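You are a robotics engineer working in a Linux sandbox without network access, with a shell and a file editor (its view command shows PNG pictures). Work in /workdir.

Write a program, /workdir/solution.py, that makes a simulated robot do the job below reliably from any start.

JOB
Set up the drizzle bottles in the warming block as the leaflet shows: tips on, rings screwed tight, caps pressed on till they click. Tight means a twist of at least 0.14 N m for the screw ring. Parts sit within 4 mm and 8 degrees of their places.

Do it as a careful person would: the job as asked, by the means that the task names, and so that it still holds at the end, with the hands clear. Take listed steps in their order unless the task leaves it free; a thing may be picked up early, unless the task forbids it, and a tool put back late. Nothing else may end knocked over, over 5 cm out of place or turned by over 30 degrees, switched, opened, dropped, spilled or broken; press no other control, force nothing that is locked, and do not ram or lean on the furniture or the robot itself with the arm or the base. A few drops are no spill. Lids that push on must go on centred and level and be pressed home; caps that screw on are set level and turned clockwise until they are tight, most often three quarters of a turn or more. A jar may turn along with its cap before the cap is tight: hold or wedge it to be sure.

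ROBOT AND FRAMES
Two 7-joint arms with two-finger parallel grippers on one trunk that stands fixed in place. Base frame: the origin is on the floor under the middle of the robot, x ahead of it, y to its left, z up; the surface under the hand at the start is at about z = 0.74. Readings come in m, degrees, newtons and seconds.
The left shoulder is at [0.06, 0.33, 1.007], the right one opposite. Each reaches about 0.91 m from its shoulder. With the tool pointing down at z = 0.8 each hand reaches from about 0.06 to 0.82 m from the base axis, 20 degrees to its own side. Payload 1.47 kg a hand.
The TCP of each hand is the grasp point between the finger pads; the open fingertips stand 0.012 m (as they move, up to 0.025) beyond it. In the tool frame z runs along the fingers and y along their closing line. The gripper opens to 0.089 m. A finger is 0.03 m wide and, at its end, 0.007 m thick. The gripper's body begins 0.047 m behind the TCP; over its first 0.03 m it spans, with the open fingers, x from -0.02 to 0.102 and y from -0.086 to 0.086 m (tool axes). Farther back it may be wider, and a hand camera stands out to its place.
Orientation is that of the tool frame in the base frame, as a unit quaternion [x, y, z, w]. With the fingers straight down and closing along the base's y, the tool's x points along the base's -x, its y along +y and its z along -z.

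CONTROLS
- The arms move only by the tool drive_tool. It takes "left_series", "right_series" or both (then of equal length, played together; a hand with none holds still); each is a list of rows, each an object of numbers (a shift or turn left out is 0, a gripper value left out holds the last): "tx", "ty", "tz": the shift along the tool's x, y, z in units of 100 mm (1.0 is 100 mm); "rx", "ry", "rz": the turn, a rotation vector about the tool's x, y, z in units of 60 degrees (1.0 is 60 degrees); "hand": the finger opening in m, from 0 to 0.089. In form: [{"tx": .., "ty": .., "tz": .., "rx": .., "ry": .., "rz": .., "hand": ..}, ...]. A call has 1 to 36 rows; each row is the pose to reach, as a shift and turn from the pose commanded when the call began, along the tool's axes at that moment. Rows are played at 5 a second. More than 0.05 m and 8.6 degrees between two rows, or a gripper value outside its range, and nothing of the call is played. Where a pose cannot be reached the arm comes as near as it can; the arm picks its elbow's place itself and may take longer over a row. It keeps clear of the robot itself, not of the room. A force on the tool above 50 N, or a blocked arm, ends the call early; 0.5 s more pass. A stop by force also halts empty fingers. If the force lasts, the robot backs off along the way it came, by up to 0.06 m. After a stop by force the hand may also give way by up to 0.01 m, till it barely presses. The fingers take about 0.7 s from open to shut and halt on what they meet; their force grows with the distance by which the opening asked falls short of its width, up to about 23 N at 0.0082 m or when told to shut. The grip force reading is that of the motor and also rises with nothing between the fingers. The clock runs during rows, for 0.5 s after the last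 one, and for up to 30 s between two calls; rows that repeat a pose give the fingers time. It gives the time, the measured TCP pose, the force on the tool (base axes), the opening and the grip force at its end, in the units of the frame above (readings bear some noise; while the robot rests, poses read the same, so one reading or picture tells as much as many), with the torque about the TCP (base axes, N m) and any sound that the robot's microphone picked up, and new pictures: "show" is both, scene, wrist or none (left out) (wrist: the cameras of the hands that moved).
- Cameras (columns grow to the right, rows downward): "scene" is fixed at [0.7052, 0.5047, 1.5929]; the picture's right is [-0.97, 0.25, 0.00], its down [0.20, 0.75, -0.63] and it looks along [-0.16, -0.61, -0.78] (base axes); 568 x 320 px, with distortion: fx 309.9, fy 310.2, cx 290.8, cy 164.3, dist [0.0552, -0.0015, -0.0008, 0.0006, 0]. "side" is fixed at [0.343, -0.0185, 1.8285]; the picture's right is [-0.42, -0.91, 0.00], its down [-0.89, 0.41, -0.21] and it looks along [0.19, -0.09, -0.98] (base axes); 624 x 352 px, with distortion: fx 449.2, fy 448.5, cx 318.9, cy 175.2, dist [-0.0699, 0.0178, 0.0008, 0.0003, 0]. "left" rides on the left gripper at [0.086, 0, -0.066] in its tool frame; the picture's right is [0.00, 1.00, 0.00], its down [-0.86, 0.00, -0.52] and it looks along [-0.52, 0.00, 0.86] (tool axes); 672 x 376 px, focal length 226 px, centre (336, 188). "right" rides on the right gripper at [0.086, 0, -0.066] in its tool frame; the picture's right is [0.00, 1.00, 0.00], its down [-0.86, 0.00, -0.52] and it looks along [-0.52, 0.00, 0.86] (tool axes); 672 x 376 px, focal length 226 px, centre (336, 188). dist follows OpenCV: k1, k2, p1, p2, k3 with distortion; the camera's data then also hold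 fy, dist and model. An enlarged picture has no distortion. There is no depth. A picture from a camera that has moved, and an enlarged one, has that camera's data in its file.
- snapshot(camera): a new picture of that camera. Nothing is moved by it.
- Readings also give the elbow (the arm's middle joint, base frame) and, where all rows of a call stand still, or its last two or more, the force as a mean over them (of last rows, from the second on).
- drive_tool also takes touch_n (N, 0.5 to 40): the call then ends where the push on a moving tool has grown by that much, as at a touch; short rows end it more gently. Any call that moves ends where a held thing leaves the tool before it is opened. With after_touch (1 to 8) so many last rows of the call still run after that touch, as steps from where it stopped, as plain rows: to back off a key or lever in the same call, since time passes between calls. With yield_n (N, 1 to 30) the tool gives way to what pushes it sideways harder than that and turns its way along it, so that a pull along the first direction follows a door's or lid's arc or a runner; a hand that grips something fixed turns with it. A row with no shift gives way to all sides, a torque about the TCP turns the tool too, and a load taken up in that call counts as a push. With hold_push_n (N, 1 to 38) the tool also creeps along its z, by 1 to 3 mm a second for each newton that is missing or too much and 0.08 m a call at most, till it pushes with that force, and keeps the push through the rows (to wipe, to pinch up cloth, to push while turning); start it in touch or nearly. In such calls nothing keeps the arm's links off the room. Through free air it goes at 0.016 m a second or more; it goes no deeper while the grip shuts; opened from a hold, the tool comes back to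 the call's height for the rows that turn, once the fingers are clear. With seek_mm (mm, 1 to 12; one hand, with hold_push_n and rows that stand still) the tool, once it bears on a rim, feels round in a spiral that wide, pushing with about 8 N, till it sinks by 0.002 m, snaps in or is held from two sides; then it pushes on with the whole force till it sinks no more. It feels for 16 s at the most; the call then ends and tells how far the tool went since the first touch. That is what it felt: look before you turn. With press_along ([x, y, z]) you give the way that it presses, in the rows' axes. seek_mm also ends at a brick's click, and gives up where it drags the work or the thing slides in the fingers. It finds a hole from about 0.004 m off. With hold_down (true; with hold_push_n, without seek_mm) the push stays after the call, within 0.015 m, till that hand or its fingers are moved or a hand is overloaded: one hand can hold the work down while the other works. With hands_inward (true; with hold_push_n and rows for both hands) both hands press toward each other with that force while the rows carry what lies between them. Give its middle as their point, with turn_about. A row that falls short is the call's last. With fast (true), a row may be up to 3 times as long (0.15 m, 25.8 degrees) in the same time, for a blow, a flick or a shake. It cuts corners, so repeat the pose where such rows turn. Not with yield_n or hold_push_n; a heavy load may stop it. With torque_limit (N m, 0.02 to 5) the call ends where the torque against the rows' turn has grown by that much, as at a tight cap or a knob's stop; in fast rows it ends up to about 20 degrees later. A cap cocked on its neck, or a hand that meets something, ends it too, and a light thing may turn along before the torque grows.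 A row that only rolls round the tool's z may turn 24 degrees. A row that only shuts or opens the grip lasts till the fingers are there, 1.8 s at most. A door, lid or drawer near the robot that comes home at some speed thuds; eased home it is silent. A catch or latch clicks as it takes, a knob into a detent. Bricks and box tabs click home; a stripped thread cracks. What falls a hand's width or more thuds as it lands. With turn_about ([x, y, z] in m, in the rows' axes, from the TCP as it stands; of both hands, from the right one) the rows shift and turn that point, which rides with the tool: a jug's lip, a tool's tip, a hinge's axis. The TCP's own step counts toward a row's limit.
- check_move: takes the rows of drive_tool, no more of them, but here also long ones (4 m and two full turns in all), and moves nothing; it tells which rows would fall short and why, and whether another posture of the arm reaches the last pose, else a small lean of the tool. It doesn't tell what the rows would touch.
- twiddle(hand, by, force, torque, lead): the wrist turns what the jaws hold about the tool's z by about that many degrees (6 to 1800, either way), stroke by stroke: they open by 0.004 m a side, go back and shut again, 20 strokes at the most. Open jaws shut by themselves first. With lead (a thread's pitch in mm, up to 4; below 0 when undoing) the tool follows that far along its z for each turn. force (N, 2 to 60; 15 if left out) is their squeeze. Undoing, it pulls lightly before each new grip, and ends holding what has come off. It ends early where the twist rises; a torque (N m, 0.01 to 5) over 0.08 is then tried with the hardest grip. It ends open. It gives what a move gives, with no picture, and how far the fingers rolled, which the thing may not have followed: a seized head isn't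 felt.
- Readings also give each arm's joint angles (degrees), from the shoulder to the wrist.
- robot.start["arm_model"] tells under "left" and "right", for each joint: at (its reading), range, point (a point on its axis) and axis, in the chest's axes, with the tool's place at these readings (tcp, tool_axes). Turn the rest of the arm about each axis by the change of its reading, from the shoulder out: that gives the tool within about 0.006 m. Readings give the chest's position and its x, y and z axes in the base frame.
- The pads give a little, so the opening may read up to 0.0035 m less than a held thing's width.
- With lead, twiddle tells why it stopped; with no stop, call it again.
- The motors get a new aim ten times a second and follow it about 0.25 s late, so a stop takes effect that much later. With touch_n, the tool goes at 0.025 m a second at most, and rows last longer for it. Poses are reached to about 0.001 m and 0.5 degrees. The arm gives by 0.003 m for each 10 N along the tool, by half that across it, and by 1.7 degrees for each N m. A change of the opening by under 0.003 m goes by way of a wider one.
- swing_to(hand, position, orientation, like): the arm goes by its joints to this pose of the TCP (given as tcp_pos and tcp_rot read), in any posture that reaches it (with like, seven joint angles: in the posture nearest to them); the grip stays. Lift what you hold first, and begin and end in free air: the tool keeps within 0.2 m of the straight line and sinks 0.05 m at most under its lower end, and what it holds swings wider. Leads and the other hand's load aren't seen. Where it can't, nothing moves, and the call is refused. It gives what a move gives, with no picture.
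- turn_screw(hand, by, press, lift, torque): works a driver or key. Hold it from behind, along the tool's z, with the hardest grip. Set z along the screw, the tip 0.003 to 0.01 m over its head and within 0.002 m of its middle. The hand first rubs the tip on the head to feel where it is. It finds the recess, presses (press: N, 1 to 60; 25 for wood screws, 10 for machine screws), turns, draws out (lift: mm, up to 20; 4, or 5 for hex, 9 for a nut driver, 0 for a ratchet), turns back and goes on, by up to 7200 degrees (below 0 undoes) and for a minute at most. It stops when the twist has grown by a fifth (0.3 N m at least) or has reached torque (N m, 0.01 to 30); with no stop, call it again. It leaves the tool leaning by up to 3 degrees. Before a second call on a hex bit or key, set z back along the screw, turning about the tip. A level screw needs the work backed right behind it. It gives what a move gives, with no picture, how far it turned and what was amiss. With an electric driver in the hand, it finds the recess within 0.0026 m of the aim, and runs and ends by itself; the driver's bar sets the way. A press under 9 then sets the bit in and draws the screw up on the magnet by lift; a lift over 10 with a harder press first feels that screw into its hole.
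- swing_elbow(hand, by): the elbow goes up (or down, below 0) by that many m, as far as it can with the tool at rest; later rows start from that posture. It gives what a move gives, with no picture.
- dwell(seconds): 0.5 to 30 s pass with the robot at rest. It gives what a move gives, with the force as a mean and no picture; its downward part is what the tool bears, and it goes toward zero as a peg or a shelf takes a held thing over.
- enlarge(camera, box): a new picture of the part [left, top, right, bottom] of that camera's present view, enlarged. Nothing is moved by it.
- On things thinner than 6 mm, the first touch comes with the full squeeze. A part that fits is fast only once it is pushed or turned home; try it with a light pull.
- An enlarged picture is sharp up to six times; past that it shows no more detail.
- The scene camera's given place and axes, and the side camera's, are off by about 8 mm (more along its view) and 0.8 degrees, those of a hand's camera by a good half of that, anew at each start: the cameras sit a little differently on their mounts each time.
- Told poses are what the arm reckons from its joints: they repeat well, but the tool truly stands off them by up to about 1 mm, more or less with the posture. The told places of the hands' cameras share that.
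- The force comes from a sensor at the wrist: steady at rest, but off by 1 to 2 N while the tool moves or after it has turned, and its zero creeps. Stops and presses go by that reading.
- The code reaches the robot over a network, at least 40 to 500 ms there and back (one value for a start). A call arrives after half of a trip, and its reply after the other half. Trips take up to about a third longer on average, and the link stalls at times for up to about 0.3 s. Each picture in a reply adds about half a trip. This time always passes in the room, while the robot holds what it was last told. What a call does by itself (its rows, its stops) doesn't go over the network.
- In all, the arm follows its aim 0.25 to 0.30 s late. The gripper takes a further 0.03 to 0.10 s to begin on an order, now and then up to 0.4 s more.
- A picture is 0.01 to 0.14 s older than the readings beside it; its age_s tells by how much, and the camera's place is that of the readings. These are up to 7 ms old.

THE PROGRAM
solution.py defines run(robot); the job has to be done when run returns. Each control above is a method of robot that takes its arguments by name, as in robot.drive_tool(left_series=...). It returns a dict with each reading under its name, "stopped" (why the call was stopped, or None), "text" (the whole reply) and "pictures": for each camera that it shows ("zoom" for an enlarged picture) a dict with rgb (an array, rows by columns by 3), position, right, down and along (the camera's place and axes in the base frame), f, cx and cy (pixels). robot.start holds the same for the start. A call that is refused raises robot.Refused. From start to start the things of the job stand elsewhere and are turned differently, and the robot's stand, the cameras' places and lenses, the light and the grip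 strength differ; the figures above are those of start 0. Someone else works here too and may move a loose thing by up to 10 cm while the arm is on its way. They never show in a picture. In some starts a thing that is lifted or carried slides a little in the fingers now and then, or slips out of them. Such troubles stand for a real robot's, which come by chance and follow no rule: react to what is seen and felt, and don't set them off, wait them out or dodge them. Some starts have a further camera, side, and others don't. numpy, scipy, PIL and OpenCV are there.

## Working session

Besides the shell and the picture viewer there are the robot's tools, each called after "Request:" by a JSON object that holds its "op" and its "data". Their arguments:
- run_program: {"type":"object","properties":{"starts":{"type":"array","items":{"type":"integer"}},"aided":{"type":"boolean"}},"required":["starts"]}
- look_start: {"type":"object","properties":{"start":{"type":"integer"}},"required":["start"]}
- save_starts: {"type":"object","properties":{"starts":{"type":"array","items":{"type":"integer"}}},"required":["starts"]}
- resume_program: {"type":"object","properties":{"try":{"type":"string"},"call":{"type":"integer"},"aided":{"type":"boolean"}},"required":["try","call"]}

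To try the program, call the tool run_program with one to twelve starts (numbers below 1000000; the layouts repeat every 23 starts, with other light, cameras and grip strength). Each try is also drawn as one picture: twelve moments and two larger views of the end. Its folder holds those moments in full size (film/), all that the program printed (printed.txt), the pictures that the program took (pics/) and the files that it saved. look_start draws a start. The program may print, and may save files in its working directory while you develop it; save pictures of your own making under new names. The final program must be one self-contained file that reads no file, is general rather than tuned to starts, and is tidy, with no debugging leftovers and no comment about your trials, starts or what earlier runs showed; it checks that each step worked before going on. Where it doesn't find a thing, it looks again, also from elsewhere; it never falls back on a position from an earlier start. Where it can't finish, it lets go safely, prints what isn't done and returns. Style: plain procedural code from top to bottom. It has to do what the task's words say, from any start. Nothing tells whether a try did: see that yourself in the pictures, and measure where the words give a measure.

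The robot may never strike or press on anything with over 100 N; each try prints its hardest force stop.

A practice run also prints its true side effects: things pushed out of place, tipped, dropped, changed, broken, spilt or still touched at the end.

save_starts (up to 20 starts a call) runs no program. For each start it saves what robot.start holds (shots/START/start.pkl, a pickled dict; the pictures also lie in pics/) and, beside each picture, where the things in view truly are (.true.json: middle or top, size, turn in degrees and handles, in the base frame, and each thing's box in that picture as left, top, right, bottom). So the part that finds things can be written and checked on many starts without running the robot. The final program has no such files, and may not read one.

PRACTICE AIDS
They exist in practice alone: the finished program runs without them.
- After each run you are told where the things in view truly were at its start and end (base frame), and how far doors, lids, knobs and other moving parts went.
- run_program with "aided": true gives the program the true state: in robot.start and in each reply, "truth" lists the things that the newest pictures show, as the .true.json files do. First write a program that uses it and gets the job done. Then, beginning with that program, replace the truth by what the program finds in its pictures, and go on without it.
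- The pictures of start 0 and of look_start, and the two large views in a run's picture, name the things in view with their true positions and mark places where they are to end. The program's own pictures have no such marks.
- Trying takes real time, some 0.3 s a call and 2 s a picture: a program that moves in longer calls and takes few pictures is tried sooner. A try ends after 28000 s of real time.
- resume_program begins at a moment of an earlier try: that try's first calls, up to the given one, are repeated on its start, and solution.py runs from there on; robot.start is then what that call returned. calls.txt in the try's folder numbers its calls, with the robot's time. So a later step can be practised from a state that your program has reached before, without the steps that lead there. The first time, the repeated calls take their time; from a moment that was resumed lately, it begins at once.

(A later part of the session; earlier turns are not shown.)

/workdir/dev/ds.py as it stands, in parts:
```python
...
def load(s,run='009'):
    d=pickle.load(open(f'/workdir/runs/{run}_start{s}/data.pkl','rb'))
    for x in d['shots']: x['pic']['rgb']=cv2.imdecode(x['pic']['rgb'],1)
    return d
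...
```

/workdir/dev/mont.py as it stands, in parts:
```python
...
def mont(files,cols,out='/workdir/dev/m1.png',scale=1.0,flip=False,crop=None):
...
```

```bash
cd /workdir/dev; cat src/p20_edges.py
```

```text
# ---------------------------------------------------------------------------------------------
# Pictures and the edges in them
# ---------------------------------------------------------------------------------------------
def make_view(picture, hand, tool, opening):
    """A hand camera's picture with its colour gradients, scaled by brightness and grain."""
    colour = cv2.GaussianBlur(picture["rgb"].astype(np.float32), (0, 0), 0.9)
    level = cv2.GaussianBlur(colour.mean(2), (0, 0), 4.0)[..., None] + 25.0
    gx = cv2.Sobel(colour, cv2.CV_32F, 1, 0) / (8 * level)
    gy = cv2.Sobel(colour, cv2.CV_32F, 0, 1) / (8 * level)
    tensor = np.dstack([dot(gx, gx), dot(gx, gy), dot(gy, gy)])
    grain = np.median(tensor[..., 0] + tensor[..., 2])
    axes = Rotation.from_matrix(np.array([picture["right"], picture["down"], picture["along"]]).T).as_matrix()
    return dict(hand=hand, tool=tool, opening=opening, told=frame(axes, picture["position"]), colour=colour,
                f=picture["f"], middle=np.array([picture["cx"], picture["cy"]]) - 0.5,
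                tensor=tensor / (6.0 * grain + 1e-4))


def camera_of(view):
    return view["told"] @ world["mount"][view["hand"]]


def pixels(view, seen):
    """Pixel places of points given in the camera's frame."""
    return seen[..., :2] / np.maximum(seen[..., 2:], 1e-3) * view["f"] + view["middle"]


def project(view, points):
    return pixels(view, place(inverse(camera_of(view)), points))


def in_picture(view, uv, border=3):
    rows, columns = view["colour"].shape[:2]
    return (uv.min(-1) > border) & (uv[..., 0] < columns - 1 - border) & (uv[..., 1] < rows - 1 - border)


def sample(image, uv):
    """Image values at a two-dimensional array of pixel places."""
    return cv2.remap(image, uv.astype(np.float32), None, cv2.INTER_LINEAR)


def edge_strength(tensor, normal):
    """How strong an edge across normal is; edges that run another way count for nothing."""
    nx, ny = normal[..., 0], normal[..., 1]
    across = tensor[..., 0] * nx * nx + 2 * tensor[..., 1] * nx * ny + tensor[..., 2] * ny * ny
    return np.maximum(0, 4 * across - 3 * (tensor[..., 0] + tensor[..., 2]))


def finger_boxes(view):
    """The fingers and their links as boxes in the base frame."""
    end, pad = fingertip(view["opening"]), view["opening"] / 2
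    return [(view["tool"] @ frame(at=[0, side * (pad + out), end - back]), half) for side in (-1, 1)
            for out, back, half in ((0.0035, 0.022, [0.0165, 0.0042, 0.0235]), (0.009, 0.033, [0.012, 0.006, 0.023]),
                                    (0.02, 0.062, [0.017, 0.023, 0.022]))]


def hidden(points, eye, boxes):
    """Which points have a box between them and the eye."""
    if not boxes:
        return np.zeros(len(points), bool)
    into = inverse(np.array([pose for pose, _ in boxes]))
    half = np.array([half for _, half in boxes])[:, None]
    start = place(into, points)
    way = place(into, [eye]) - start
    way = np.where(np.abs(way) < 1e-9, 1e-9, way)
    near, far = (-np.sign(way) * half - start) / way, (np.sign(way) * half - start) / way
    return (np.maximum(near.max(-1), 0) < np.minimum(far.min(-1), 1)).any(0)


def segments(starts, ends, spacing):
    """Points along straight edges, with their directions."""
    counts = np.ceil(length(ends - starts) / spacing).astype(int)
    index = np.repeat(np.arange(len(counts)), counts)
    share = (np.arange(counts.sum()) - np.repeat(np.cumsum(counts) - counts, counts) + 0.5) / counts[index]
    return starts[index] + share[:, None] * (ends - starts)[index], unit(ends - starts)[index]


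def rectangle(middle, half):
    corners = np.array([[1, 1, 0], [-1, 1, 0], [-1, -1, 0], [1, -1, 0]]) * [half[0], half[1], 0] + middle
    return corners, np.roll(corners, -1, 0)


def block_outline(eye, spacing):
    """The edges of the block's top face; each has that face on its left."""
    loops = [rectangle([0, 0, 0], BLOCK_SIZE / 2)]
    loops += [rectangle([0, k * WELL_PITCH, 0], [WELL_MOUTH / 2] * 2)[::-1] for k in (-1, 0, 1)]
    return segments(np.vstack([a for a, _ in loops]), np.vstack([b for _, b in loops]), 0.003)


def body_outline(eye, spacing):
    """The silhouette of a bottle's rounded square body."""
    rounding = 0.004
    half, middle = np.array([RADIUS["bottle"]] * 2 + [BODY_HEIGHT / 2]) - rounding, UP * BODY_HEIGHT / 2
    starts, ends = [], []
    for (a, b, c), sb, sc in itertools.product(((0, 1, 2), (1, 2, 0), (2, 0, 1)), (-1, 1), (-1, 1)):
        along, nb, nc = np.eye(3)[a], sb * np.eye(3)[b], sc * np.eye(3)[c]
        at = middle + nb * half[b] + nc * half[c]
        if ((eye - at) @ nb) * ((eye - at) @ nc) < 0:
            at = at + rounding * unit(nb * abs((eye - at) @ nc) + nc * abs((eye - at) @ nb))
            starts.append(at - along * half[a])
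            ends.append(at + along * half[a])
    return segments(np.array(starts), np.array(ends), spacing)


def part_outline(kind, eye, spacing):
    """Points and directions of the edges of a part that show from eye, all in the part's frame."""
    profile = np.array(PROFILE[kind])
    radius, height = profile[:, 0], profile[:, 1]
    closed = np.vstack([[0, height[0]], profile, [0, height[-1]]])
    normals = unit(np.diff(closed, axis=0)[:, ::-1] * [1, -1])
    circles = np.vstack([profile, np.reshape(CREASES[kind], (-1, 2))])
    counts = np.ceil(2 * np.pi * circles[:, 0] / spacing).astype(int) + 2
    index = np.repeat(np.arange(len(circles)), counts)
    angle = np.concatenate([np.arange(n) * 2 * np.pi / n for n in counts])
    out = np.c_[np.cos(angle), np.sin(angle), np.zeros(len(angle))]
    points, tangents = out * circles[index, :1] + UP * circles[index, 1:], np.cross(UP, out)
    sight = np.c_[dot(eye - points, out), (eye - points)[:, 2]]
    corner = np.minimum(index, len(profile) - 1)
    keep = (index >= len(profile)) | (dot(sight, normals[corner]) * dot(sight, normals[corner + 1]) < 0)
    pieces = [(points[keep], tangents[keep])]
    side = normals[1:-1]
    with np.errstate(divide="ignore", invalid="ignore"):
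        graze = np.arccos((radius[:-1] - side[:, 1] / side[:, 0] * (eye[2] - height[:-1])) / np.hypot(*eye[:2]))
    walls = np.tile(np.flatnonzero(np.isfinite(graze)), 2)
    angle = np.arctan2(eye[1], eye[0]) + graze[walls] * np.repeat([1, -1], len(walls) // 2)
    out = np.c_[np.cos(angle), np.sin(angle), np.zeros(len(angle))]
    pieces.append(segments(*(out * radius[k, None] + UP * height[k, None] for k in (walls, walls + 1)), spacing))
    if kind == "bottle":
        pieces.append(body_outline(eye, 2 * spacing))
    points, tangents = np.vstack([p for p, _ in pieces]), np.vstack([t for _, t in pieces])
    probes = points[:, None] + unit(eye - points)[:, None] * (HEIGHT[kind] * np.geomspace(0.015, 1.2, 20))[:, None]
    solid = np.interp(probes[..., 2], height + np.arange(len(height)) * 1e-6, radius, left=0, right=0)
    inside = length(probes[..., :2]) < solid - 0.0002
    if kind == "bottle":
        inside |= (np.abs(probes - UP * BODY_HEIGHT / 2) < [0.0205, 0.0205, BODY_HEIGHT / 2 - 0.001]).all(-1)
    return points[~inside.any(1)], tangents[~inside.any(1)]


def visible_edges(view, outline, to_camera, boxes):
    """The outline's points that the view shows, their pixel places and the normals there."""
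    eye = inverse(to_camera)[:3, 3]
    points, tangents = outline(eye, max(0.0012, 2.5 * length(eye) / view["f"]))
    camera = camera_of(view)
    uv = pixels(view, place(to_camera, points))
    run = unit(pixels(view, place(to_camera, points + 1e-4 * tangents)) - uv)
    keep = in_picture(view, uv) & ~hidden(place(camera @ to_camera, points), camera[:3, 3], finger_boxes(view) + boxes)
    return points[keep], uv[keep], (run[:, ::-1] * [1, -1])[keep], keep.mean()


def edge_peaks(view, uv, normal, reach):
    """Offsets and weights (0 to 1) of the edges found along each normal."""
    steps = np.arange(-reach - 1, reach + 2.0)
    strength = edge_strength(sample(view["tensor"], uv[:, None] + steps[:, None] * normal[:, None]), normal[:, None])
    low, mid, high = np.sqrt(strength[:, :-2]), np.sqrt(strength[:, 1:-1]), np.sqrt(strength[:, 2:])
    peak = (mid > low) & (mid >= high)
    offset = steps[1:-1] + np.where(peak, 0.5 * (high - low) / np.maximum(2 * mid - low - high, 1e-6), 0)
    return offset, peak * mid ** 2 / (1 + mid ** 2)


def fit_edges(views, outline, to_camera, spread, widths, boxes=()):
    """Finds the parameters with which to_camera(parameters, view) lays the outline on the views' edges.

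    spread is how far each parameter may be off; widths (m at the model) narrow the search step by step.
    Returns the parameters, the share of the outline that lies on edges, and how much of it was in sight."""
    spread = np.asarray(spread, float)
    x, share, in_sight = np.zeros(len(spread)), 0.0, 0.0
    for width in widths:
        poses, terms, in_sight = np.vstack([x, x + np.diag(spread) * 0.01]), [], 0.0
        for view in views:
            moved = to_camera(poses, view)
            points, uv, normal, shown = visible_edges(view, outline, moved[0], list(boxes))
            if len(points) < 8:
                continue
            sigma = max(0.8, width * view["f"] / length(moved[0, :3, 3]))
            slopes = dot(pixels(view, place(moved[1:], points)) - uv, normal).T * 100
            terms.append((slopes, sigma) + edge_peaks(view, uv, normal, int(2.5 * sigma) + 1))
            in_sight += shown
        if not terms:
            return x, 0.0, 0.0
        step = np.zeros(len(spread))
        for _ in range(5):
            stiffness, pull, found = np.eye(len(spread)), -x / spread, []
            for slopes, sigma, offset, weight in terms:
                near = weight * np.exp(-0.5 * ((offset - (slopes @ step)[:, None]) / sigma) ** 2)
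                trust = near.sum(1) / (near.sum(1) + 0.25) / sigma ** 2
                stiffness += slopes.T @ (slopes * trust[:, None])
                pull += slopes.T @ (trust * (near * offset).sum(1) / (near.sum(1) + 1e-9))
                found.append(near.max(1))
            step = np.linalg.solve(stiffness, pull)
        x, share = x + step * spread, np.concatenate(found).mean()
    return x, share, in_sight


def nudge(x):
    """Poses from shifts (m) and turns (degrees), six numbers each."""
    return frame(Rotation.from_rotvec(x[..., 3:6], degrees=True).as_matrix(), x[..., :3])


# ---------------------------------------------------------------------------------------------
# The block, and the hand cameras' true places on their mounts
# ---------------------------------------------------------------------------------------------
def spot_block(view):
    """The pose of the block's top from its three dark wells in a light face, or None."""
    top, cell, best = TABLE_Z + BOARD_SIZE[2] + BLOCK_SIZE[2], 0.003, (0.35, None)
    grid = np.stack(np.meshgrid(np.arange(-0.42, 0.42, cell), np.arange(-0.42, 0.42, cell), [0.0], indexing="ij"), -1)
    for yaw in range(-40, 41, 4):
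        plane = frame(turn(UP, yaw), [0.6, 0.03, top])
        uv = project(view, place(plane, grid.reshape(-1, 3))).reshape(len(grid), -1, 2)
        shade = np.where(in_picture(view, uv), np.log(sample(view["colour"], uv).mean(2) + 10), np.nan)
        light = cv2.blur(np.nan_to_num(shade), (3, 3))
        well = cv2.blur(np.nan_to_num(shade, nan=6.0), (14, 14))
        rim = np.mean([np.roll(light, shift, (0, 1)) for shift in itertools.product((-11, 0, 11), (-11, 0, 11))
                       if any(shift)], 0)
        contrast = np.array([np.roll(rim - well, k * round(WELL_PITCH / cell), 1) for k in (-1, 0, 1)])
        worth = (contrast.min(0) + contrast.mean(0)) / 2 * (contrast.min(0) > 0.2)
        if worth.max() > best[0]:
            best = worth.max(), plane @ frame(at=grid[np.unravel_index(worth.argmax(), worth.shape)][0])
    if best[1] is None:
        return None

    def pose_at(x):
        return best[1] @ nudge(x @ np.eye(6)[[0, 1, 2, 5]])

    x, share, _ = fit_edges([view], block_outline, lambda x, v: inverse(camera_of(v)) @ pose_at(x),
                            [0.01, 0.01, 0.01, 4.0], [0.004, 0.003, 0.002, 0.001, 0.001])
    return pose_at(x) if share > 0.55 else None


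def calibrate(hand, views, block):
    """Fits the camera's place on its mount and the block's pose to views of the block. Returns that pose."""
    def to_camera(x, view):
        return inverse(view["told"] @ nudge(x[..., :6])) @ pose_at(x)

    def pose_at(x):
        return block @ nudge(x[..., 6:] @ np.eye(6)[[0, 1, 2, 5]])

    x, share, _ = fit_edges(views, block_outline, to_camera, [0.004] * 3 + [0.6] * 3 + [0.01, 0.01, 0.01, 2.0],
                            [0.008, 0.006, 0.004, 0.002, 0.001, 0.0005, 0.0005])
    if share < 0.55:
        return None
    world["mount"][hand] = nudge(x[:6])
    return pose_at(x)
```

```bash
cd /workdir/dev; cat src/p30_motion.py; cat dbg.py lib.py ds.py mont.py t4.py
```

```text
# ---------------------------------------------------------------------------------------------
# Keeping clear of things
# ---------------------------------------------------------------------------------------------
def fingertip(opening):
    """How far the fingertips stand beyond the TCP."""
    return np.interp(opening, [0.0, 0.02, 0.036, 0.05, 0.07, WIDE_OPEN], [0.025, 0.0253, 0.0246, 0.023, 0.0187, 0.012])


def gripper_balls(opening, margin=0.004):
    """The gripper as balls (x, y, z, radius) in the tool frame; all but the fingers with a margin."""
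    end, pad = fingertip(opening), opening / 2
    balls = []
    for side in (-1, 1):
        for x in (-0.012, -0.004, 0.004, 0.012):
            balls += [(x, side * (pad + 0.0035), end - back, 0.0035) for back in (0.0035, 0.010)]
        for x in (-0.009, 0.0, 0.009):
            balls += [(x, side * (pad + 0.007), end - back, 0.007) for back in (0.018, 0.028, 0.038, 0.048)]
        balls += [(0, side * (pad + out), end - back, 0.012 + margin)
                  for out, back in ((0.018, 0.055), (0.030, 0.064), (0.042, 0.068))]
        balls += [(0, side * 0.026, z, 0.028 + margin) for z in (-0.074, -0.10, -0.13)]
        balls += [(x, side * y, -0.056, 0.01 + margin) for x in (-0.016, 0.016) for y in (0.012, 0.038)]
        balls += [(-0.044, side * 0.009, z, 0.015 + margin) for z in (-0.093, -0.11)]
    balls += [(0.092, 0, -0.076, 0.023 + margin), (0.055, 0, -0.108, 0.012 + margin)]
    balls += [(0, 0, z, radius + margin) for z, radius in ((-0.16, 0.04), (-0.2, 0.046), (-0.245, 0.052))]
    return np.array(balls)


def part_balls(kind):
    """A part as balls in its own frame."""
    radius = RADIUS[kind]
    if kind == "bottle":
        return np.array([(0, 0, z, r) for z, r in ((0.022, radius), (0.06, radius), (0.106, 0.014))])
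    return np.array([(0, 0, HEIGHT[kind] / 2, max(radius, HEIGHT[kind] / 2))])


def part_boxes(part):
    """A part as boxes (pose, half sizes)."""
    kind, radius = part["kind"], RADIUS[part["kind"]]
    layers = {"bottle": [(radius, 0.0, 0.088), (0.013, 0.088, 0.120)],
              "tip": [(0.0115, 0.0, 0.02), (0.007, 0.02, 0.04)]}.get(kind, [(radius * 0.93, 0.0, HEIGHT[kind])])
    return [(part["pose"] @ frame(at=[0, 0, (low + high) / 2]), [r, r, (high - low) / 2]) for r, low, high in layers]


def board_pose():
    return world["block"] @ frame(at=[BOARD_AHEAD, 0, -BLOCK_SIZE[2] - BOARD_SIZE[2] / 2])


def block_box():
    return world["block"] @ frame(at=[0, 0, -BLOCK_SIZE[2] / 2]), BLOCK_SIZE / 2


def obstacles(without=()):
    """Table, board, block and parts as boxes, with keep-out zones for the leaflet and the side wall."""
    board = board_pose()
    boxes = [(board @ frame(at=[0, 0, -0.106]), [1.0, 1.5, 0.1]), (board, BOARD_SIZE / 2), block_box(),
             (board @ frame(turn([0, 1, 0], 18), [0.335, 0, 0.11]), [0.075, 0.45, 0.17]),
             (board @ frame(at=[0, -0.86, 0.3]), [1.0, 0.2, 0.6])]
    for part in world["parts"]:
        if not any(part is other for other in without):
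            boxes += part_boxes(part)
    return boxes


def clearance(poses, balls, boxes):
    """For each pose, the least gap between its balls and the boxes."""
    points = place(poses, balls[:, :3])
    least = np.full(points.shape[:-2], np.inf)
    for pose, half in boxes:
        beyond = np.abs((points - pose[:3, 3]) @ pose[:3, :3]) - half
        gap = length(np.maximum(beyond, 0)) + np.minimum(beyond.max(-1), 0) - balls[:, 3]
        least = np.minimum(least, gap.min(-1))
    return least


def arm_clearance(hand, joints, boxes):
    _, elbow, wrist = forward(hand, joints)
    along = np.stack([elbow + share * (wrist - elbow) for share in (0.0, 0.33, 0.66, 1.0)], -2)
    return clearance(frame(at=along), np.array([[0, 0, 0, 0.068]]), boxes).min(-1)


# ---------------------------------------------------------------------------------------------
# Moving
# ---------------------------------------------------------------------------------------------
def note(reply):
    world["reading"] = reply
    return reply


def tool_pose(hand):
    reading = world["reading"]
    return frame(Rotation.from_quat(reading[hand + "_tcp_rot"]).as_matrix(), reading[hand + "_tcp_pos"])


def opening_of(hand):
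    return world["reading"][hand + "_opening"]


def joints_of(hand):
    return np.array(world["reading"][hand + "_joint angles"], float)


def drive(robot, hand, rows, **options):
    return note(robot.drive_tool(**{hand + "_series": rows}, **options))


def glide(robot, hand, target, step=0.03, opening=None, **options):
    """Moves the tool straight to target."""
    change = inverse(tool_pose(hand)) @ target
    twist = Rotation.from_matrix(change[:3, :3]).as_rotvec(degrees=True)
    count = min(35, 1 + int(max(length(change[:3, 3]) / step, length(twist) / 6.0)))
    whole = np.r_[change[:3, 3] * 10, twist / 60]
    rows = [dict(zip(("tx", "ty", "tz", "rx", "ry", "rz"), (whole * (k + 1) / count).tolist())) for k in range(count)]
    if opening is not None:
        rows[0]["hand"] = float(opening)
    return drive(robot, hand, rows, **options)


def set_opening(robot, hand, opening):
    return drive(robot, hand, [{"hand": float(min(opening, WIDE_OPEN))}])


def swing(robot, hand, joints, pose):
    note(robot.swing_to(hand=hand, position=pose[:3, 3].tolist(), like=joints.tolist(),
                        orientation=Rotation.from_matrix(pose[:3, :3]).as_quat().tolist()))


def carried_balls(hand):
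    """The gripper and what it holds."""
    balls = gripper_balls(opening_of(hand))
    held = world["held"].get(hand)
    if held is not None:
        load = part_balls(held["kind"])
        balls = np.vstack([balls, np.c_[place(held["grip"], load[:, :3]), load[:, 3]]])
    return balls


def raised(hand, pose):
    """Joint angles for the tool high above pose, drawn toward the shoulder as far as the reach demands."""
    inward = unit((world["arms"][hand]["point"][0] - pose[:3, 3]) * [1, 1, 0])
    rise = max(0.0, world["block"][2, 3] + 0.27 - pose[2, 3])
    pulls = np.array([0.0, 0.04, 0.08, 0.13, 0.2])
    joints, cost = postures(hand, shifted(pose, rise * UP + pulls[:, None] * inward))
    return [joints[np.argmin(cost + 5 * pulls)]] if np.isfinite(cost.min()) else []


def travel(robot, hand, target, joints=None):
    """Takes the tool through free air to target, by the joints, on a way that is clear of the known things."""
    if joints is None:
        joints = postures(hand, target[None])[0][0]
    start, boxes, balls = joints_of(hand), obstacles([world["held"].get(hand)]), carried_balls(hand)
    above_start, above_end = raised(hand, tool_pose(hand)), raised(hand, target)
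    middle = [postures(hand, rest_pose(hand, ahead=0.42, aside=0.25)[None])[0][0]]
    ways = [[], above_start, above_end, above_start + above_end, above_start + middle + above_end]
    shares = np.linspace(0, 1, 30)[:, None]
    worth = []
    for vias in ways:
        stops = [start] + vias + [joints]
        path = np.vstack([a + shares * (b - a) for a, b in zip(stops, stops[1:])])
        poses = forward(hand, path)[0]
        gap = np.minimum(clearance(poses, balls, boxes), arm_clearance(hand, path, boxes))
        wanted = np.minimum(0.03, np.minimum(gap[0] + 0.2 * length(poses[:, :3, 3] - poses[0, :3, 3]),
                                             gap[-1] + 0.2 * length(poses[:, :3, 3] - poses[-1, :3, 3])) - 0.003)
        worth.append(min(0.0, np.min(gap - wanted)))
        if worth[-1] == 0.0:
            break
    stops = [start] + ways[int(np.argmax(worth))] + [joints]
    legs = []
    for a, b in zip(stops, stops[1:]):
        count = 1 + int(np.max(np.abs(b - a) / [45, 45, 45, 45, 90, 60, 200]))
        legs += [a + (b - a) * (k + 1) / count for k in range(count)]
    for leg in legs[:-1]:
        swing(robot, hand, leg, forward(hand, leg)[0])
    swing(robot, hand, joints, target)


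def rest_pose(hand, ahead=0.28, aside=0.38):
    side = 1 if hand == "left" else -1
    return frame(tool_axes(0.0, 0.0), [ahead, side * aside, TABLE_Z + 0.36])

# ======== development hooks
import pickle, time
np.set_printoptions(precision=4,suppress=True,linewidth=170)
def dump(name,obj):
    pickle.dump(obj,open(name+'.pkl','wb'))
def pack(p):
    q=dict(p); q['rgb']=cv2.imencode('.png',p['rgb'])[1]; return q
_LOG=open('log.txt','w')
def log(*a):
    print(*a,file=_LOG,flush=True)
import glob,time,sys
for _f in sorted(glob.glob('/workdir/dev/src/p*.py')): exec(compile(open(_f).read(),_f,'exec'))
from ds import *
np.set_printoptions(precision=2,suppress=True,linewidth=170)
def views_of(d):
    V=[]
    for x in d['shots']:
        v=make_view(x['pic'],x['hand'],x['tool'],x['opening']); v['tag']=x['tag']; v['thing']=x.get('thing'); v['rgb']=x['pic']['rgb']; V.append(v)
    return V
import pickle,cv2,numpy as np,glob
from mont import mont
def load(s,run='009'):
    d=pickle.load(open(f'/workdir/runs/{run}_start{s}/data.pkl','rb'))
    for x in d['shots']: x['pic']['rgb']=cv2.imdecode(x['pic']['rgb'],1)
    return d
STARTS=[0,2,4,5,8,9,11,13,14,15,16,22]
import cv2,numpy as np,sys
def mont(files,cols,out='/workdir/dev/m1.png',scale=1.0,flip=False,crop=None):
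    ims=[cv2.imread(f) if isinstance(f,str) else f for f in files]
    if flip: ims=[i[::-1,::-1] for i in ims]
    if crop: ims=[i[:,crop[0]:crop[1]] for i in ims]
    H=max(i.shape[0] for i in ims);W=max(i.shape[1] for i in ims)
    ims=[cv2.copyMakeBorder(np.ascontiguousarray(i),0,H-i.shape[0],0,W-i.shape[1],0) for i in ims]
    while len(ims)%cols: ims.append(ims[0]*0)
    m=np.vstack([np.hstack(ims[i:i+cols]) for i in range(0,len(ims),cols)])
    if scale!=1: m=cv2.resize(m,None,fx=scale,fy=scale,interpolation=cv2.INTER_AREA if scale<1 else cv2.INTER_CUBIC)
    cv2.imwrite(out,m)
if __name__=='__main__':
    d=sys.argv[1]; mont([d+'/'+n+'.png' for n in sys.argv[3:]],int(sys.argv[2]))
from lib import *
for s in STARTS:
    d=load(s); V=views_of(d); world['mount']={h:frame() for h in HANDS}
    b=np.array([t for t in d['truth'] if t['name']=='warming block'][0]['centre'])+[0,0,.028]
    for h in HANDS:
        vs=[v for v in V if v['hand']==h and v['tag']!='close']
        t=time.time(); B=None
        for v in vs[2:4]:
            B=spot_block(v)
            if B is not None: break
        if B is None: print(s,h,'none'); continue
        t1=time.time()
        C=calibrate(h,[v for v in vs if v['tag']=='cal']+vs[2:4],B)
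        M=world['mount'][h]
        rel=np.array([(inverse(v['tool'])@v['told'])[:3,3] for v in vs])
        print(s,h,len(vs),(B[:3,3]-b)*1e3,'->',None if C is None else (C[:3,3]-b)*1e3,None if C is None else round(np.degrees(C[1,0]),2),M[:3,3]*1e3,Rotation.from_matrix(M[:3,:3]).as_rotvec(degrees=True),round(t1-t,1),round(time.time()-t1,1),rel.mean(0)*1e3,rel.std(0)*1e3)
```

```bash
cd /workdir/dev; cat ../solution.py | tail -80; head -60 t1.txt; cat ../start0/pics/000_scene.json; ls ../start0/pics
```

```text
    worth = []
    for vias in ways:
        stops = [start] + vias + [joints]
        path = np.vstack([a + shares * (b - a) for a, b in zip(stops, stops[1:])])
        poses = forward(hand, path)[0]
        gap = np.minimum(clearance(poses, balls, boxes), arm_clearance(hand, path, boxes))
        wanted = np.minimum(0.03, np.minimum(gap[0] + 0.2 * length(poses[:, :3, 3] - poses[0, :3, 3]),
                                             gap[-1] + 0.2 * length(poses[:, :3, 3] - poses[-1, :3, 3])) - 0.003)
        worth.append(min(0.0, np.min(gap - wanted)))
        if worth[-1] == 0.0:
            break
    stops = [start] + ways[int(np.argmax(worth))] + [joints]
    legs = []
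    for a, b in zip(stops, stops[1:]):
        count = 1 + int(np.max(np.abs(b - a) / [45, 45, 45, 45, 90, 60, 200]))
        legs += [a + (b - a) * (k + 1) / count for k in range(count)]
    for leg in legs[:-1]:
        swing(robot, hand, leg, forward(hand, leg)[0])
    swing(robot, hand, joints, target)


def rest_pose(hand, ahead=0.28, aside=0.38):
    side = 1 if hand == "left" else -1
    return frame(tool_axes(0.0, 0.0), [ahead, side * aside, TABLE_Z + 0.36])

# ======== development hooks
import pickle, time
np.set_printoptions(precision=4,suppress=True,linewidth=170)
def dump(name,obj):
    pickle.dump(obj,open(name+'.pkl','wb'))
def pack(p):
    q=dict(p); q['rgb']=cv2.imencode('.png',p['rgb'])[1]; return q
_LOG=open('log.txt','w')
def log(*a):
    print(*a,file=_LOG,flush=True)
def run(robot):
    note(robot.start); load_arms(robot.start)
    T=robot.start['truth']
    b=[t for t in T if t['name']=='warming block'][0]
    world.update(block=frame(at=np.array(b['centre'])+[0,0,0.028]),parts=[],held={})
    out=[]
    def shot(hand,tag,box):
        r=robot.enlarge(camera=hand,box=box)
        out.append(dict(tag=tag,hand=hand,pic=pack(r['pictures']['zoom']),tool=tool_pose(hand),opening=opening_of(hand),truth=r.get('truth'),joints=joints_of(hand)))
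        log(tag,hand,tool_pose(hand)[:3,3],joints_of(hand),world['reading']['clock'])
    def go(hand,pose):
        q,c=postures(hand,pose[None])
        if not np.isfinite(c[0]): log('unreachable',pose[:3,3]); return False
        try: travel(robot,hand,pose)
        except robot.Refused as e: log('refused',e); return False
        return True
    for hand in HANDS: travel(robot,hand,rest_pose(hand))
    bx,by,bz=world['block'][:3,3]
    for hand,s in (('left',1),('right',-1)):
        for x,y in ((-0.08,0.30),(0.09,0.28),(0.07,0.02),(-0.10,0.04)):
            R=tool_axes(0,17)
            if go(hand,frame(R,np.array([bx+x,by+s*y,1.19])-R@CAMERA_AT)): shot(hand,'survey',[126,0,546,235])
        sh=world['arms'][hand]['point'][0]
        az=np.degrees(np.arctan2(by-sh[1],bx-sh[0]))
        for hd,lean in ((az+115,0),(az,0),(az,45),(az-115,0)):
            R=tool_axes(hd,lean)
            ray=unit(R@CAMERA_AXES@[0,-0.25,1])
            if go(hand,frame(R,np.array([bx,by+s*0.03,bz])-ray*0.26-R@CAMERA_AT)): shot(hand,'cal',[126,0,546,235])
        # close looks at parts
        for t in T:
            k=t['name'].split()[-1]
            if k not in HEIGHT: continue
            c=np.array(t['centre'])
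            if (c[1]>by)!=(s>0): continue
            a=np.degrees(np.arctan2(c[1]-sh[1],c[0]-sh[0]))
            for hd,lean in ((a+50*np.sign(np.sin(t['yaw'])),0),(a,15),(a,30),(a,40)):
                R=tool_axes(hd,lean)
                P=frame(R,c-R[:,2]*(0.16 if k=='bottle' else 0.15))
                if go(hand,P):
                    cam=CAMERA_AXES.T@(R.T@(c-P[:3,3])-CAMERA_AT); f=robot.start['pictures'][hand]['f']
                    u,v=336+f*cam[0]/cam[2],188+f*cam[1]/cam[2]; r=f*(0.09 if k=='bottle' else 0.045)/cam[2]
                    shot(hand,'close',[int(u-r),int(v-r),int(u+r),int(v+r)]); out[-1]['thing']=t
                    break
        travel(robot,hand,rest_pose(hand))
    dump('data',dict(shots=out,truth=T,start={k:v for k,v in robot.start.items() if k!='pictures'}))
== 0 ['scene', 'right', 'left', 'side'] [0.4612, 0.0392, 1.0194] [0.3789, -0.3396, 1.096] [0.0, 0.0001, 1.0071] [[1.0, 0.0, 0.0], [0.0, 1.0, 0.0], [0.0, 0.0, 1.0]]
   drizzle bottle [0.433, 0.214, 0.8] [0.044, 0.044, 0.12] -107.0 0 [0.74, 0.86] 
   drizzle bottle [0.657, 0.222, 0.812] [0.044, 0.044, 0.12] -175.0 0 [0.752, 0.872] 
   drizzle bottle [0.714, -0.063, 0.812] [0.044, 0.044, 0.12] -139.0 0 [0.752, 0.872] 
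   drizzle set pa [0.625, -0.02, 0.746] [0.74, 0.3, 0.012] -90.0 0 [0.74, 0.752] 
   piping tip     [0.621, -0.296, 0.772] [0.025, 0.025, 0.04] -59.0 0 [0.752, 0.792] 
   piping tip     [0.643, -0.015, 0.772] [0.025, 0.025, 0.04] 80.0 0 [0.752, 0.792] 
   piping tip     [0.657, -0.057, 0.772] [0.025, 0.025, 0.04] -174.0 0 [0.752, 0.792] 
   screw ring     [0.441, -0.208, 0.75] [0.036, 0.036, 0.02] -7.0 0 [0.74, 0.76] 
   screw ring     [0.465, -0.386, 0.756] [0.036, 0.036, 0.02] 96.0 25 [0.738, 0.775] 
   screw ring     [0.522, -0.405, 0.756] [0.036, 0.036, 0.02] -11.0 24 [0.739, 0.774] 
   tip cap        [0.442, -0.334, 0.749] [0.014, 0.014, 0.018] -121.0 0 [0.74, 0.758] 
   tip cap        [0.496, -0.282, 0.761] [0.014, 0.014, 0.018] 47.0 0 [0.752, 0.77] 
   tip cap        [0.652, -0.171, 0.761] [0.014, 0.014, 0.018] 104.0 0 [0.752, 0.77] 
   warming block  [0.565, -0.02, 0.78] [0.236, 0.08, 0.056] -90.0 0 [0.752, 0.808] 
== 1 ['scene', 'right', 'left', 'side'] [0.4071, 0.2203, 1.0603] [0.4345, -0.1589, 1.0495] [-0.0001, -0.0001, 1.007] [[1.0, 0.0, 0.0], [0.0, 1.0, 0.0], [0.0, 0.0, 1.0]]
   drizzle bottle [0.495, 0.068, 0.8] [0.044, 0.044, 0.12] -124.0 0 [0.74, 0.86] 
   drizzle bottle [0.712, 0.49, 0.812] [0.044, 0.044, 0.12] 29.0 0 [0.752, 0.872] 
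   drizzle bottle [0.715, 0.242, 0.812] [0.044, 0.044, 0.12] -57.0 0 [0.752, 0.872] 
   drizzle set pa [0.675, 0.13, 0.746] [0.74, 0.3, 0.012] -90.0 0 [0.74, 0.752] 
   piping tip     [0.623, -0.087, 0.772] [0.025, 0.025, 0.04] -39.0 0 [0.752, 0.792] 
   piping tip     [0.683, -0.076, 0.772] [0.025, 0.025, 0.04] -73.0 0 [0.752, 0.792] 
   piping tip     [0.729, -0.051, 0.772] [0.025, 0.025, 0.04] -148.0 0 [0.752, 0.792] 
   screw ring     [0.567, -0.253, 0.757] [0.036, 0.036, 0.02] 12.0 26 [0.738, 0.775] 
   screw ring     [0.731, 0.005, 0.762] [0.036, 0.036, 0.02] -179.0 0 [0.752, 0.772] 
   screw ring     [0.743, 0.154, 0.762] [0.036, 0.036, 0.02] 2.0 0 [0.752, 0.772] 
   tip cap        [0.514, -0.191, 0.749] [0.014, 0.014, 0.018] 109.0 0 [0.74, 0.758] 
   tip cap        [0.66, -0.173, 0.761] [0.014, 0.014, 0.018] -78.0 0 [0.752, 0.77] 
   tip cap        [0.779, -0.067, 0.761] [0.014, 0.014, 0.018] -119.0 0 [0.752, 0.77] 
   warming block  [0.615, 0.13, 0.78] [0.236, 0.08, 0.056] -90.0 0 [0.752, 0.808] 
== 2 ['scene', 'right', 'left', 'side'] [0.4407, 0.1418, 1.0155] [0.4057, -0.2225, 1.0805] [-0.0001, -0.0001, 1.0071] [[1.0, 0.0, 0.0], [-0.0, 1.0, 0.0], [0.0, 0.0, 1.0]]
   drizzle bottle [0.529, 0.388, 0.812] [0.044, 0.044, 0.12] 50.0 0 [0.752, 0.872] 
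   drizzle bottle [0.614, 0.324, 0.812] [0.044, 0.044, 0.12] 48.0 0 [0.752, 0.872] 
   drizzle bottle [0.708, -0.026, 0.812] [0.044, 0.044, 0.12] -7.0 0 [0.752, 0.872] 
   drizzle set pa [0.625, 0.08, 0.746] [0.74, 0.3, 0.012] -90.0 0 [0.74, 0.752] 
   piping tip     [0.434, -0.043, 0.748] [0.025, 0.025, 0.04] 82.0 107 [0.725, 0.771] 
   piping tip     [0.454, -0.247, 0.76] [0.025, 0.025, 0.04] 6.0 0 [0.74, 0.78] 
   piping tip     [0.652, 0.235, 0.772] [0.025, 0.025, 0.04] -49.0 0 [0.752, 0.792] 
   screw ring     [0.454, -0.181, 0.75] [0.036, 0.036, 0.02] 83.0 0 [0.74, 0.76] 
   screw ring     [0.517, -0.148, 0.762] [0.036, 0.036, 0.02] 60.0 0 [0.752, 0.772] 
   screw ring     [0.686, -0.275, 0.762] [0.036, 0.036, 0.02] -57.0 0 [0.752, 0.772] 
   tip cap        [0.488, 0.16, 0.761] [0.014, 0.014, 0.018] -94.0 0 [0.752, 0.77] 
   tip cap        [0.571, -0.228, 0.761] [0.014, 0.014, 0.018] 132.0 0 [0.752, 0.77] 
   tip cap        [0.751, -0.253, 0.761] [0.014, 0.014, 0.018] -129.0 0 [0.752, 0.77] 
   warming block  [0.565, 0.08, 0.78] [0.236, 0.08, 0.056] -90.0 0 [0.752, 0.808] 
== 3 ['scene', 'right', 'left', 'side'] [0.4116, 0.2117, 1.019] [0.4368, -0.1529, 1.07] [0.0, 0.0, 1.007] [[1.0, 0.0, 0.0], [-0.0, 1.0, 0.0], [0.0, 0.0, 1.0]]
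   drizzle bottle [0.636, 0.402, 0.812] [0.044, 0.044, 0.12] 171.0 0 [0.752, 0.872] 
   drizzle bottle [0.745, 0.33, 0.812] [0.044, 0.044, 0.12] 84.0 0 [0.752, 0.872] 
   drizzle bottle [0.764, -0.025, 0.812] [0.044, 0.044, 0.12] 135.0 0 [0.752, 0.872] 
   drizzle set pa [0.675, 0.08, 0.746] [0.74, 0.3, 0.012] -90.0 0 [0.74, 0.752] 
   piping tip     [0.474, -0.151, 0.76] [0.025, 0.025, 0.04] 163.0 0 [0.74, 0.78] 
   piping tip     [0.547, -0.065, 0.772] [0.025, 0.025, 0.04] -76.0 0 [0.752, 0.792] 
   piping tip     [0.779, -0.231, 0.772] [0.025, 0.025, 0.04] 115.0 0 [0.752, 0.792] 
   screw ring     [0.504, 0.136, 0.75] [0.036, 0.036, 0.02] -162.0 0 [0.74, 0.76] 
   screw ring     [0.61, -0.232, 0.762] [0.036, 0.036, 0.02] 111.0 0 [0.752, 0.772] 
   screw ring     [0.688, -0.315, 0.75] [0.036, 0.036, 0.02] 5.0 0 [0.74, 0.76] 
   tip cap        [0.632, -0.158, 0.761] [0.014, 0.014, 0.018] -18.0 0 [0.752, 0.77] 
   tip cap        [0.684, 0.069, 0.761] [0.014, 0.014, 0.018] 172.0 0 [0.752, 0.77] 
   tip cap        [0.71, -0.235, 0.761] [0.014, 0.014, 0.018] 26.0 0 [0.752, 0.77] 
   warming block  [0.615, 0.08, 0.78] [0.236, 0.08, 0.056] -90.0 0 [0.752, 0.808] 
{"position": [0.7052, 0.5047, 1.5929], "right": [-0.9672, 0.2539, 0.0], "down": [0.1972, 0.7512, -0.6299], "along": [-0.16, -0.6093, -0.7767], "f": 309.9, "cx": 290.8, "cy": 164.3, "fy": 310.2, "dist": [0.0552, -0.0015, -0.0008, 0.0006, 0], "model": "radial", "age_s": 0.044}000_left.json
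000_left.png
000_right.json
000_right.png
000_scene.json
000_scene.png
000_side.json
000_side.png
```

View /workdir/dev/m1.png

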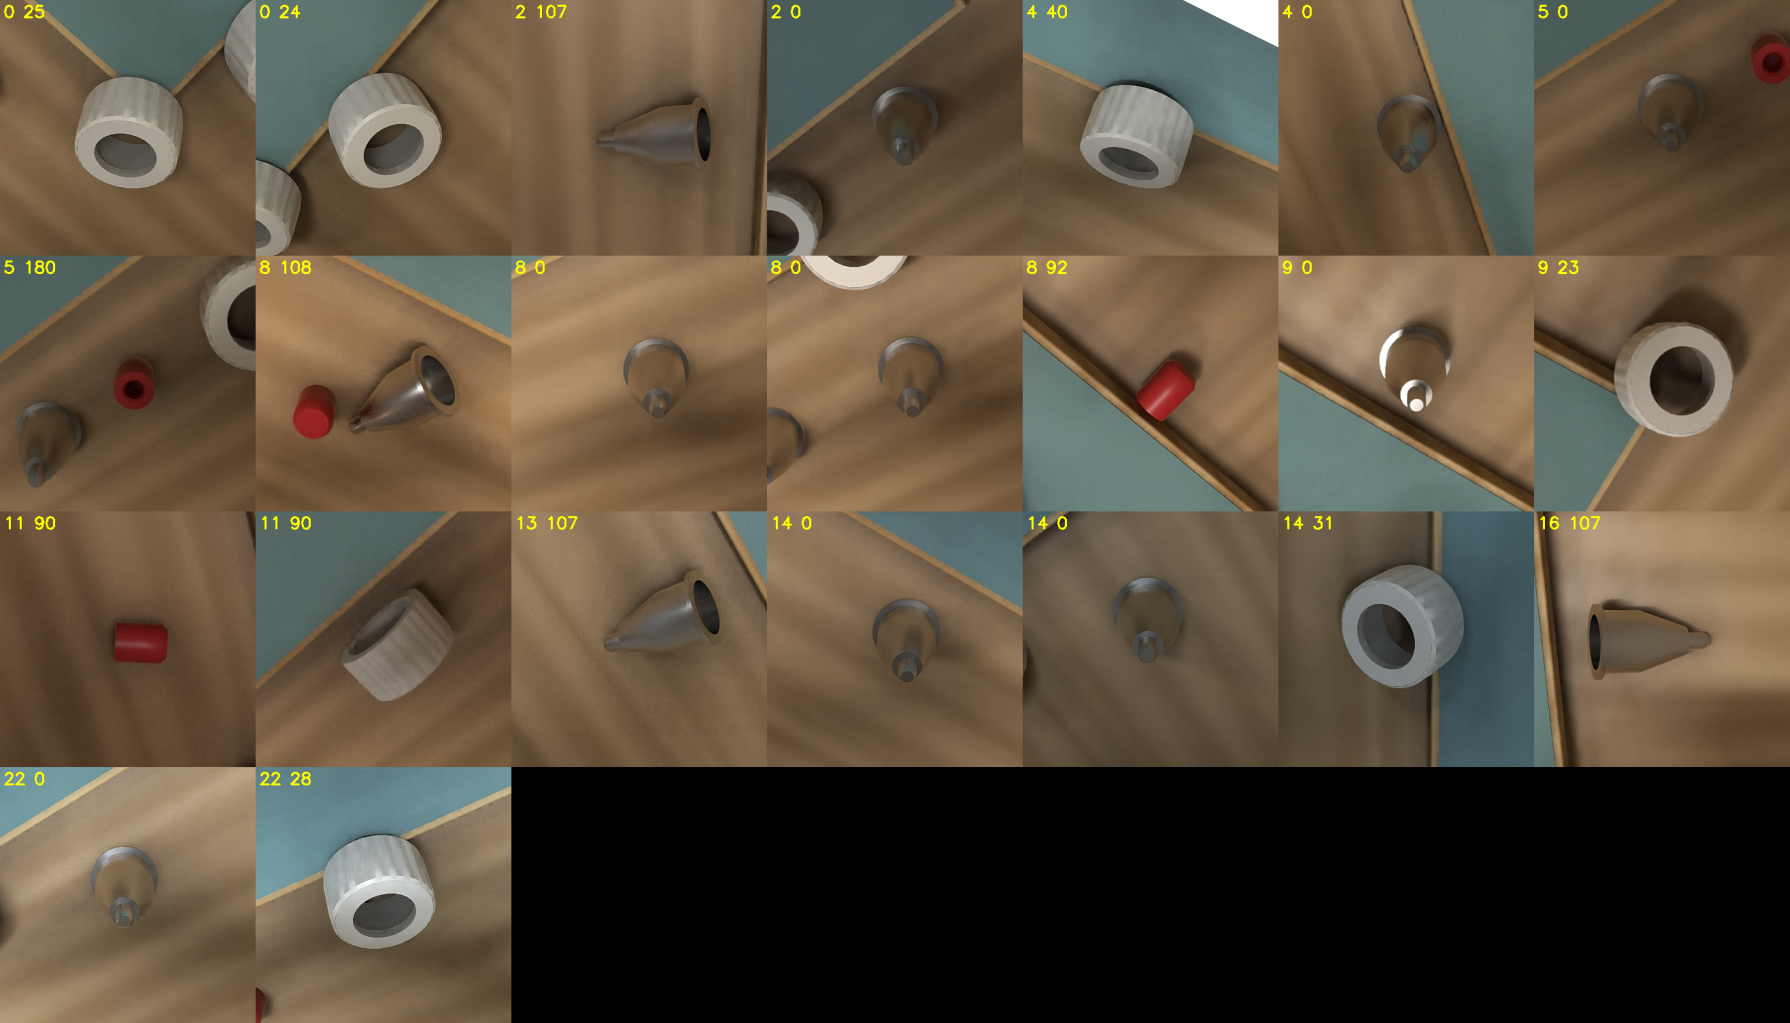

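```bash
cd /workdir/dev; cat > t5.py <<'E'
from ds import *
import sys
d=load(int(sys.argv[1]))
ims=[x['pic']['rgb'][...,::-1] for x in d['shots'] if x['tag']=='survey']
mont(ims,3,scale=0.95)
E
python t5.py 9; grep -v " 0 \[" t1.txt | grep -v "^==" | wc -l; awk '/^==/{s=$2} !/^==/{print s, $0}' t1.txt | grep -v " 0 \["
```

```text
27
0    screw ring     [0.465, -0.386, 0.756] [0.036, 0.036, 0.02] 96.0 25 [0.738, 0.775] 
0    screw ring     [0.522, -0.405, 0.756] [0.036, 0.036, 0.02] -11.0 24 [0.739, 0.774] 
1    screw ring     [0.567, -0.253, 0.757] [0.036, 0.036, 0.02] 12.0 26 [0.738, 0.775] 
2    piping tip     [0.434, -0.043, 0.748] [0.025, 0.025, 0.04] 82.0 107 [0.725, 0.771] 
4    screw ring     [0.518, 0.115, 0.759] [0.036, 0.036, 0.02] 53.0 40 [0.735, 0.783] 
5    tip cap        [0.492, -0.221, 0.749] [0.014, 0.014, 0.018] 23.0 180 [0.74, 0.758] 
8    piping tip     [0.539, 0.114, 0.748] [0.025, 0.025, 0.04] 65.0 108 [0.73, 0.767] 
8    tip cap        [0.692, -0.303, 0.747] [0.014, 0.014, 0.018] -178.0 92 [0.737, 0.757] 
9    drizzle bottle [0.369, 0.17, 0.762] [0.044, 0.044, 0.12] 171.0 90 [0.74, 0.784] 
9    drizzle bottle [0.381, 0.285, 0.762] [0.044, 0.044, 0.12] 74.0 90 [0.74, 0.784] 
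9    drizzle bottle [0.62, 0.447, 0.762] [0.044, 0.044, 0.12] 16.0 90 [0.74, 0.784] 
9    screw ring     [0.477, -0.403, 0.756] [0.036, 0.036, 0.02] 31.0 23 [0.737, 0.775] 
11    drizzle bottle [0.396, 0.249, 0.762] [0.044, 0.044, 0.12] -174.0 90 [0.74, 0.784] 
11    screw ring     [0.455, -0.274, 0.757] [0.036, 0.036, 0.02] -90.0 90 [0.732, 0.783] 
11    tip cap        [0.427, -0.192, 0.747] [0.014, 0.014, 0.018] -112.0 90 [0.738, 0.755] 
12    drizzle bottle [0.651, 0.392, 0.762] [0.044, 0.044, 0.12] -138.0 90 [0.74, 0.784] 
12    screw ring     [0.465, -0.256, 0.758] [0.036, 0.036, 0.02] -107.0 31 [0.737, 0.778] 
13    piping tip     [0.539, -0.271, 0.748] [0.025, 0.025, 0.04] 102.0 107 [0.725, 0.771] 
14    screw ring     [0.515, 0.037, 0.757] [0.036, 0.036, 0.02] -131.0 31 [0.736, 0.779] 
15    drizzle bottle [0.379, 0.122, 0.762] [0.044, 0.044, 0.12] 111.0 90 [0.74, 0.784] 
15    drizzle bottle [0.572, 0.454, 0.762] [0.044, 0.044, 0.12] 10.0 90 [0.74, 0.784] 
16    piping tip     [0.766, -0.374, 0.748] [0.025, 0.025, 0.04] 44.0 107 [0.727, 0.769] 
17    drizzle bottle [0.375, 0.236, 0.762] [0.044, 0.044, 0.12] -52.0 90 [0.74, 0.784] 
18    drizzle bottle [0.476, 0.363, 0.762] [0.044, 0.044, 0.12] 91.0 90 [0.74, 0.784] 
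19    drizzle bottle [0.646, 0.456, 0.762] [0.044, 0.044, 0.12] 117.0 90 [0.74, 0.784] 
22    drizzle bottle [0.425, 0.247, 0.762] [0.044, 0.044, 0.12] -103.0 90 [0.74, 0.784] 
22    screw ring     [0.513, -0.114, 0.757] [0.036, 0.036, 0.02] 41.0 28 [0.737, 0.778] 
```

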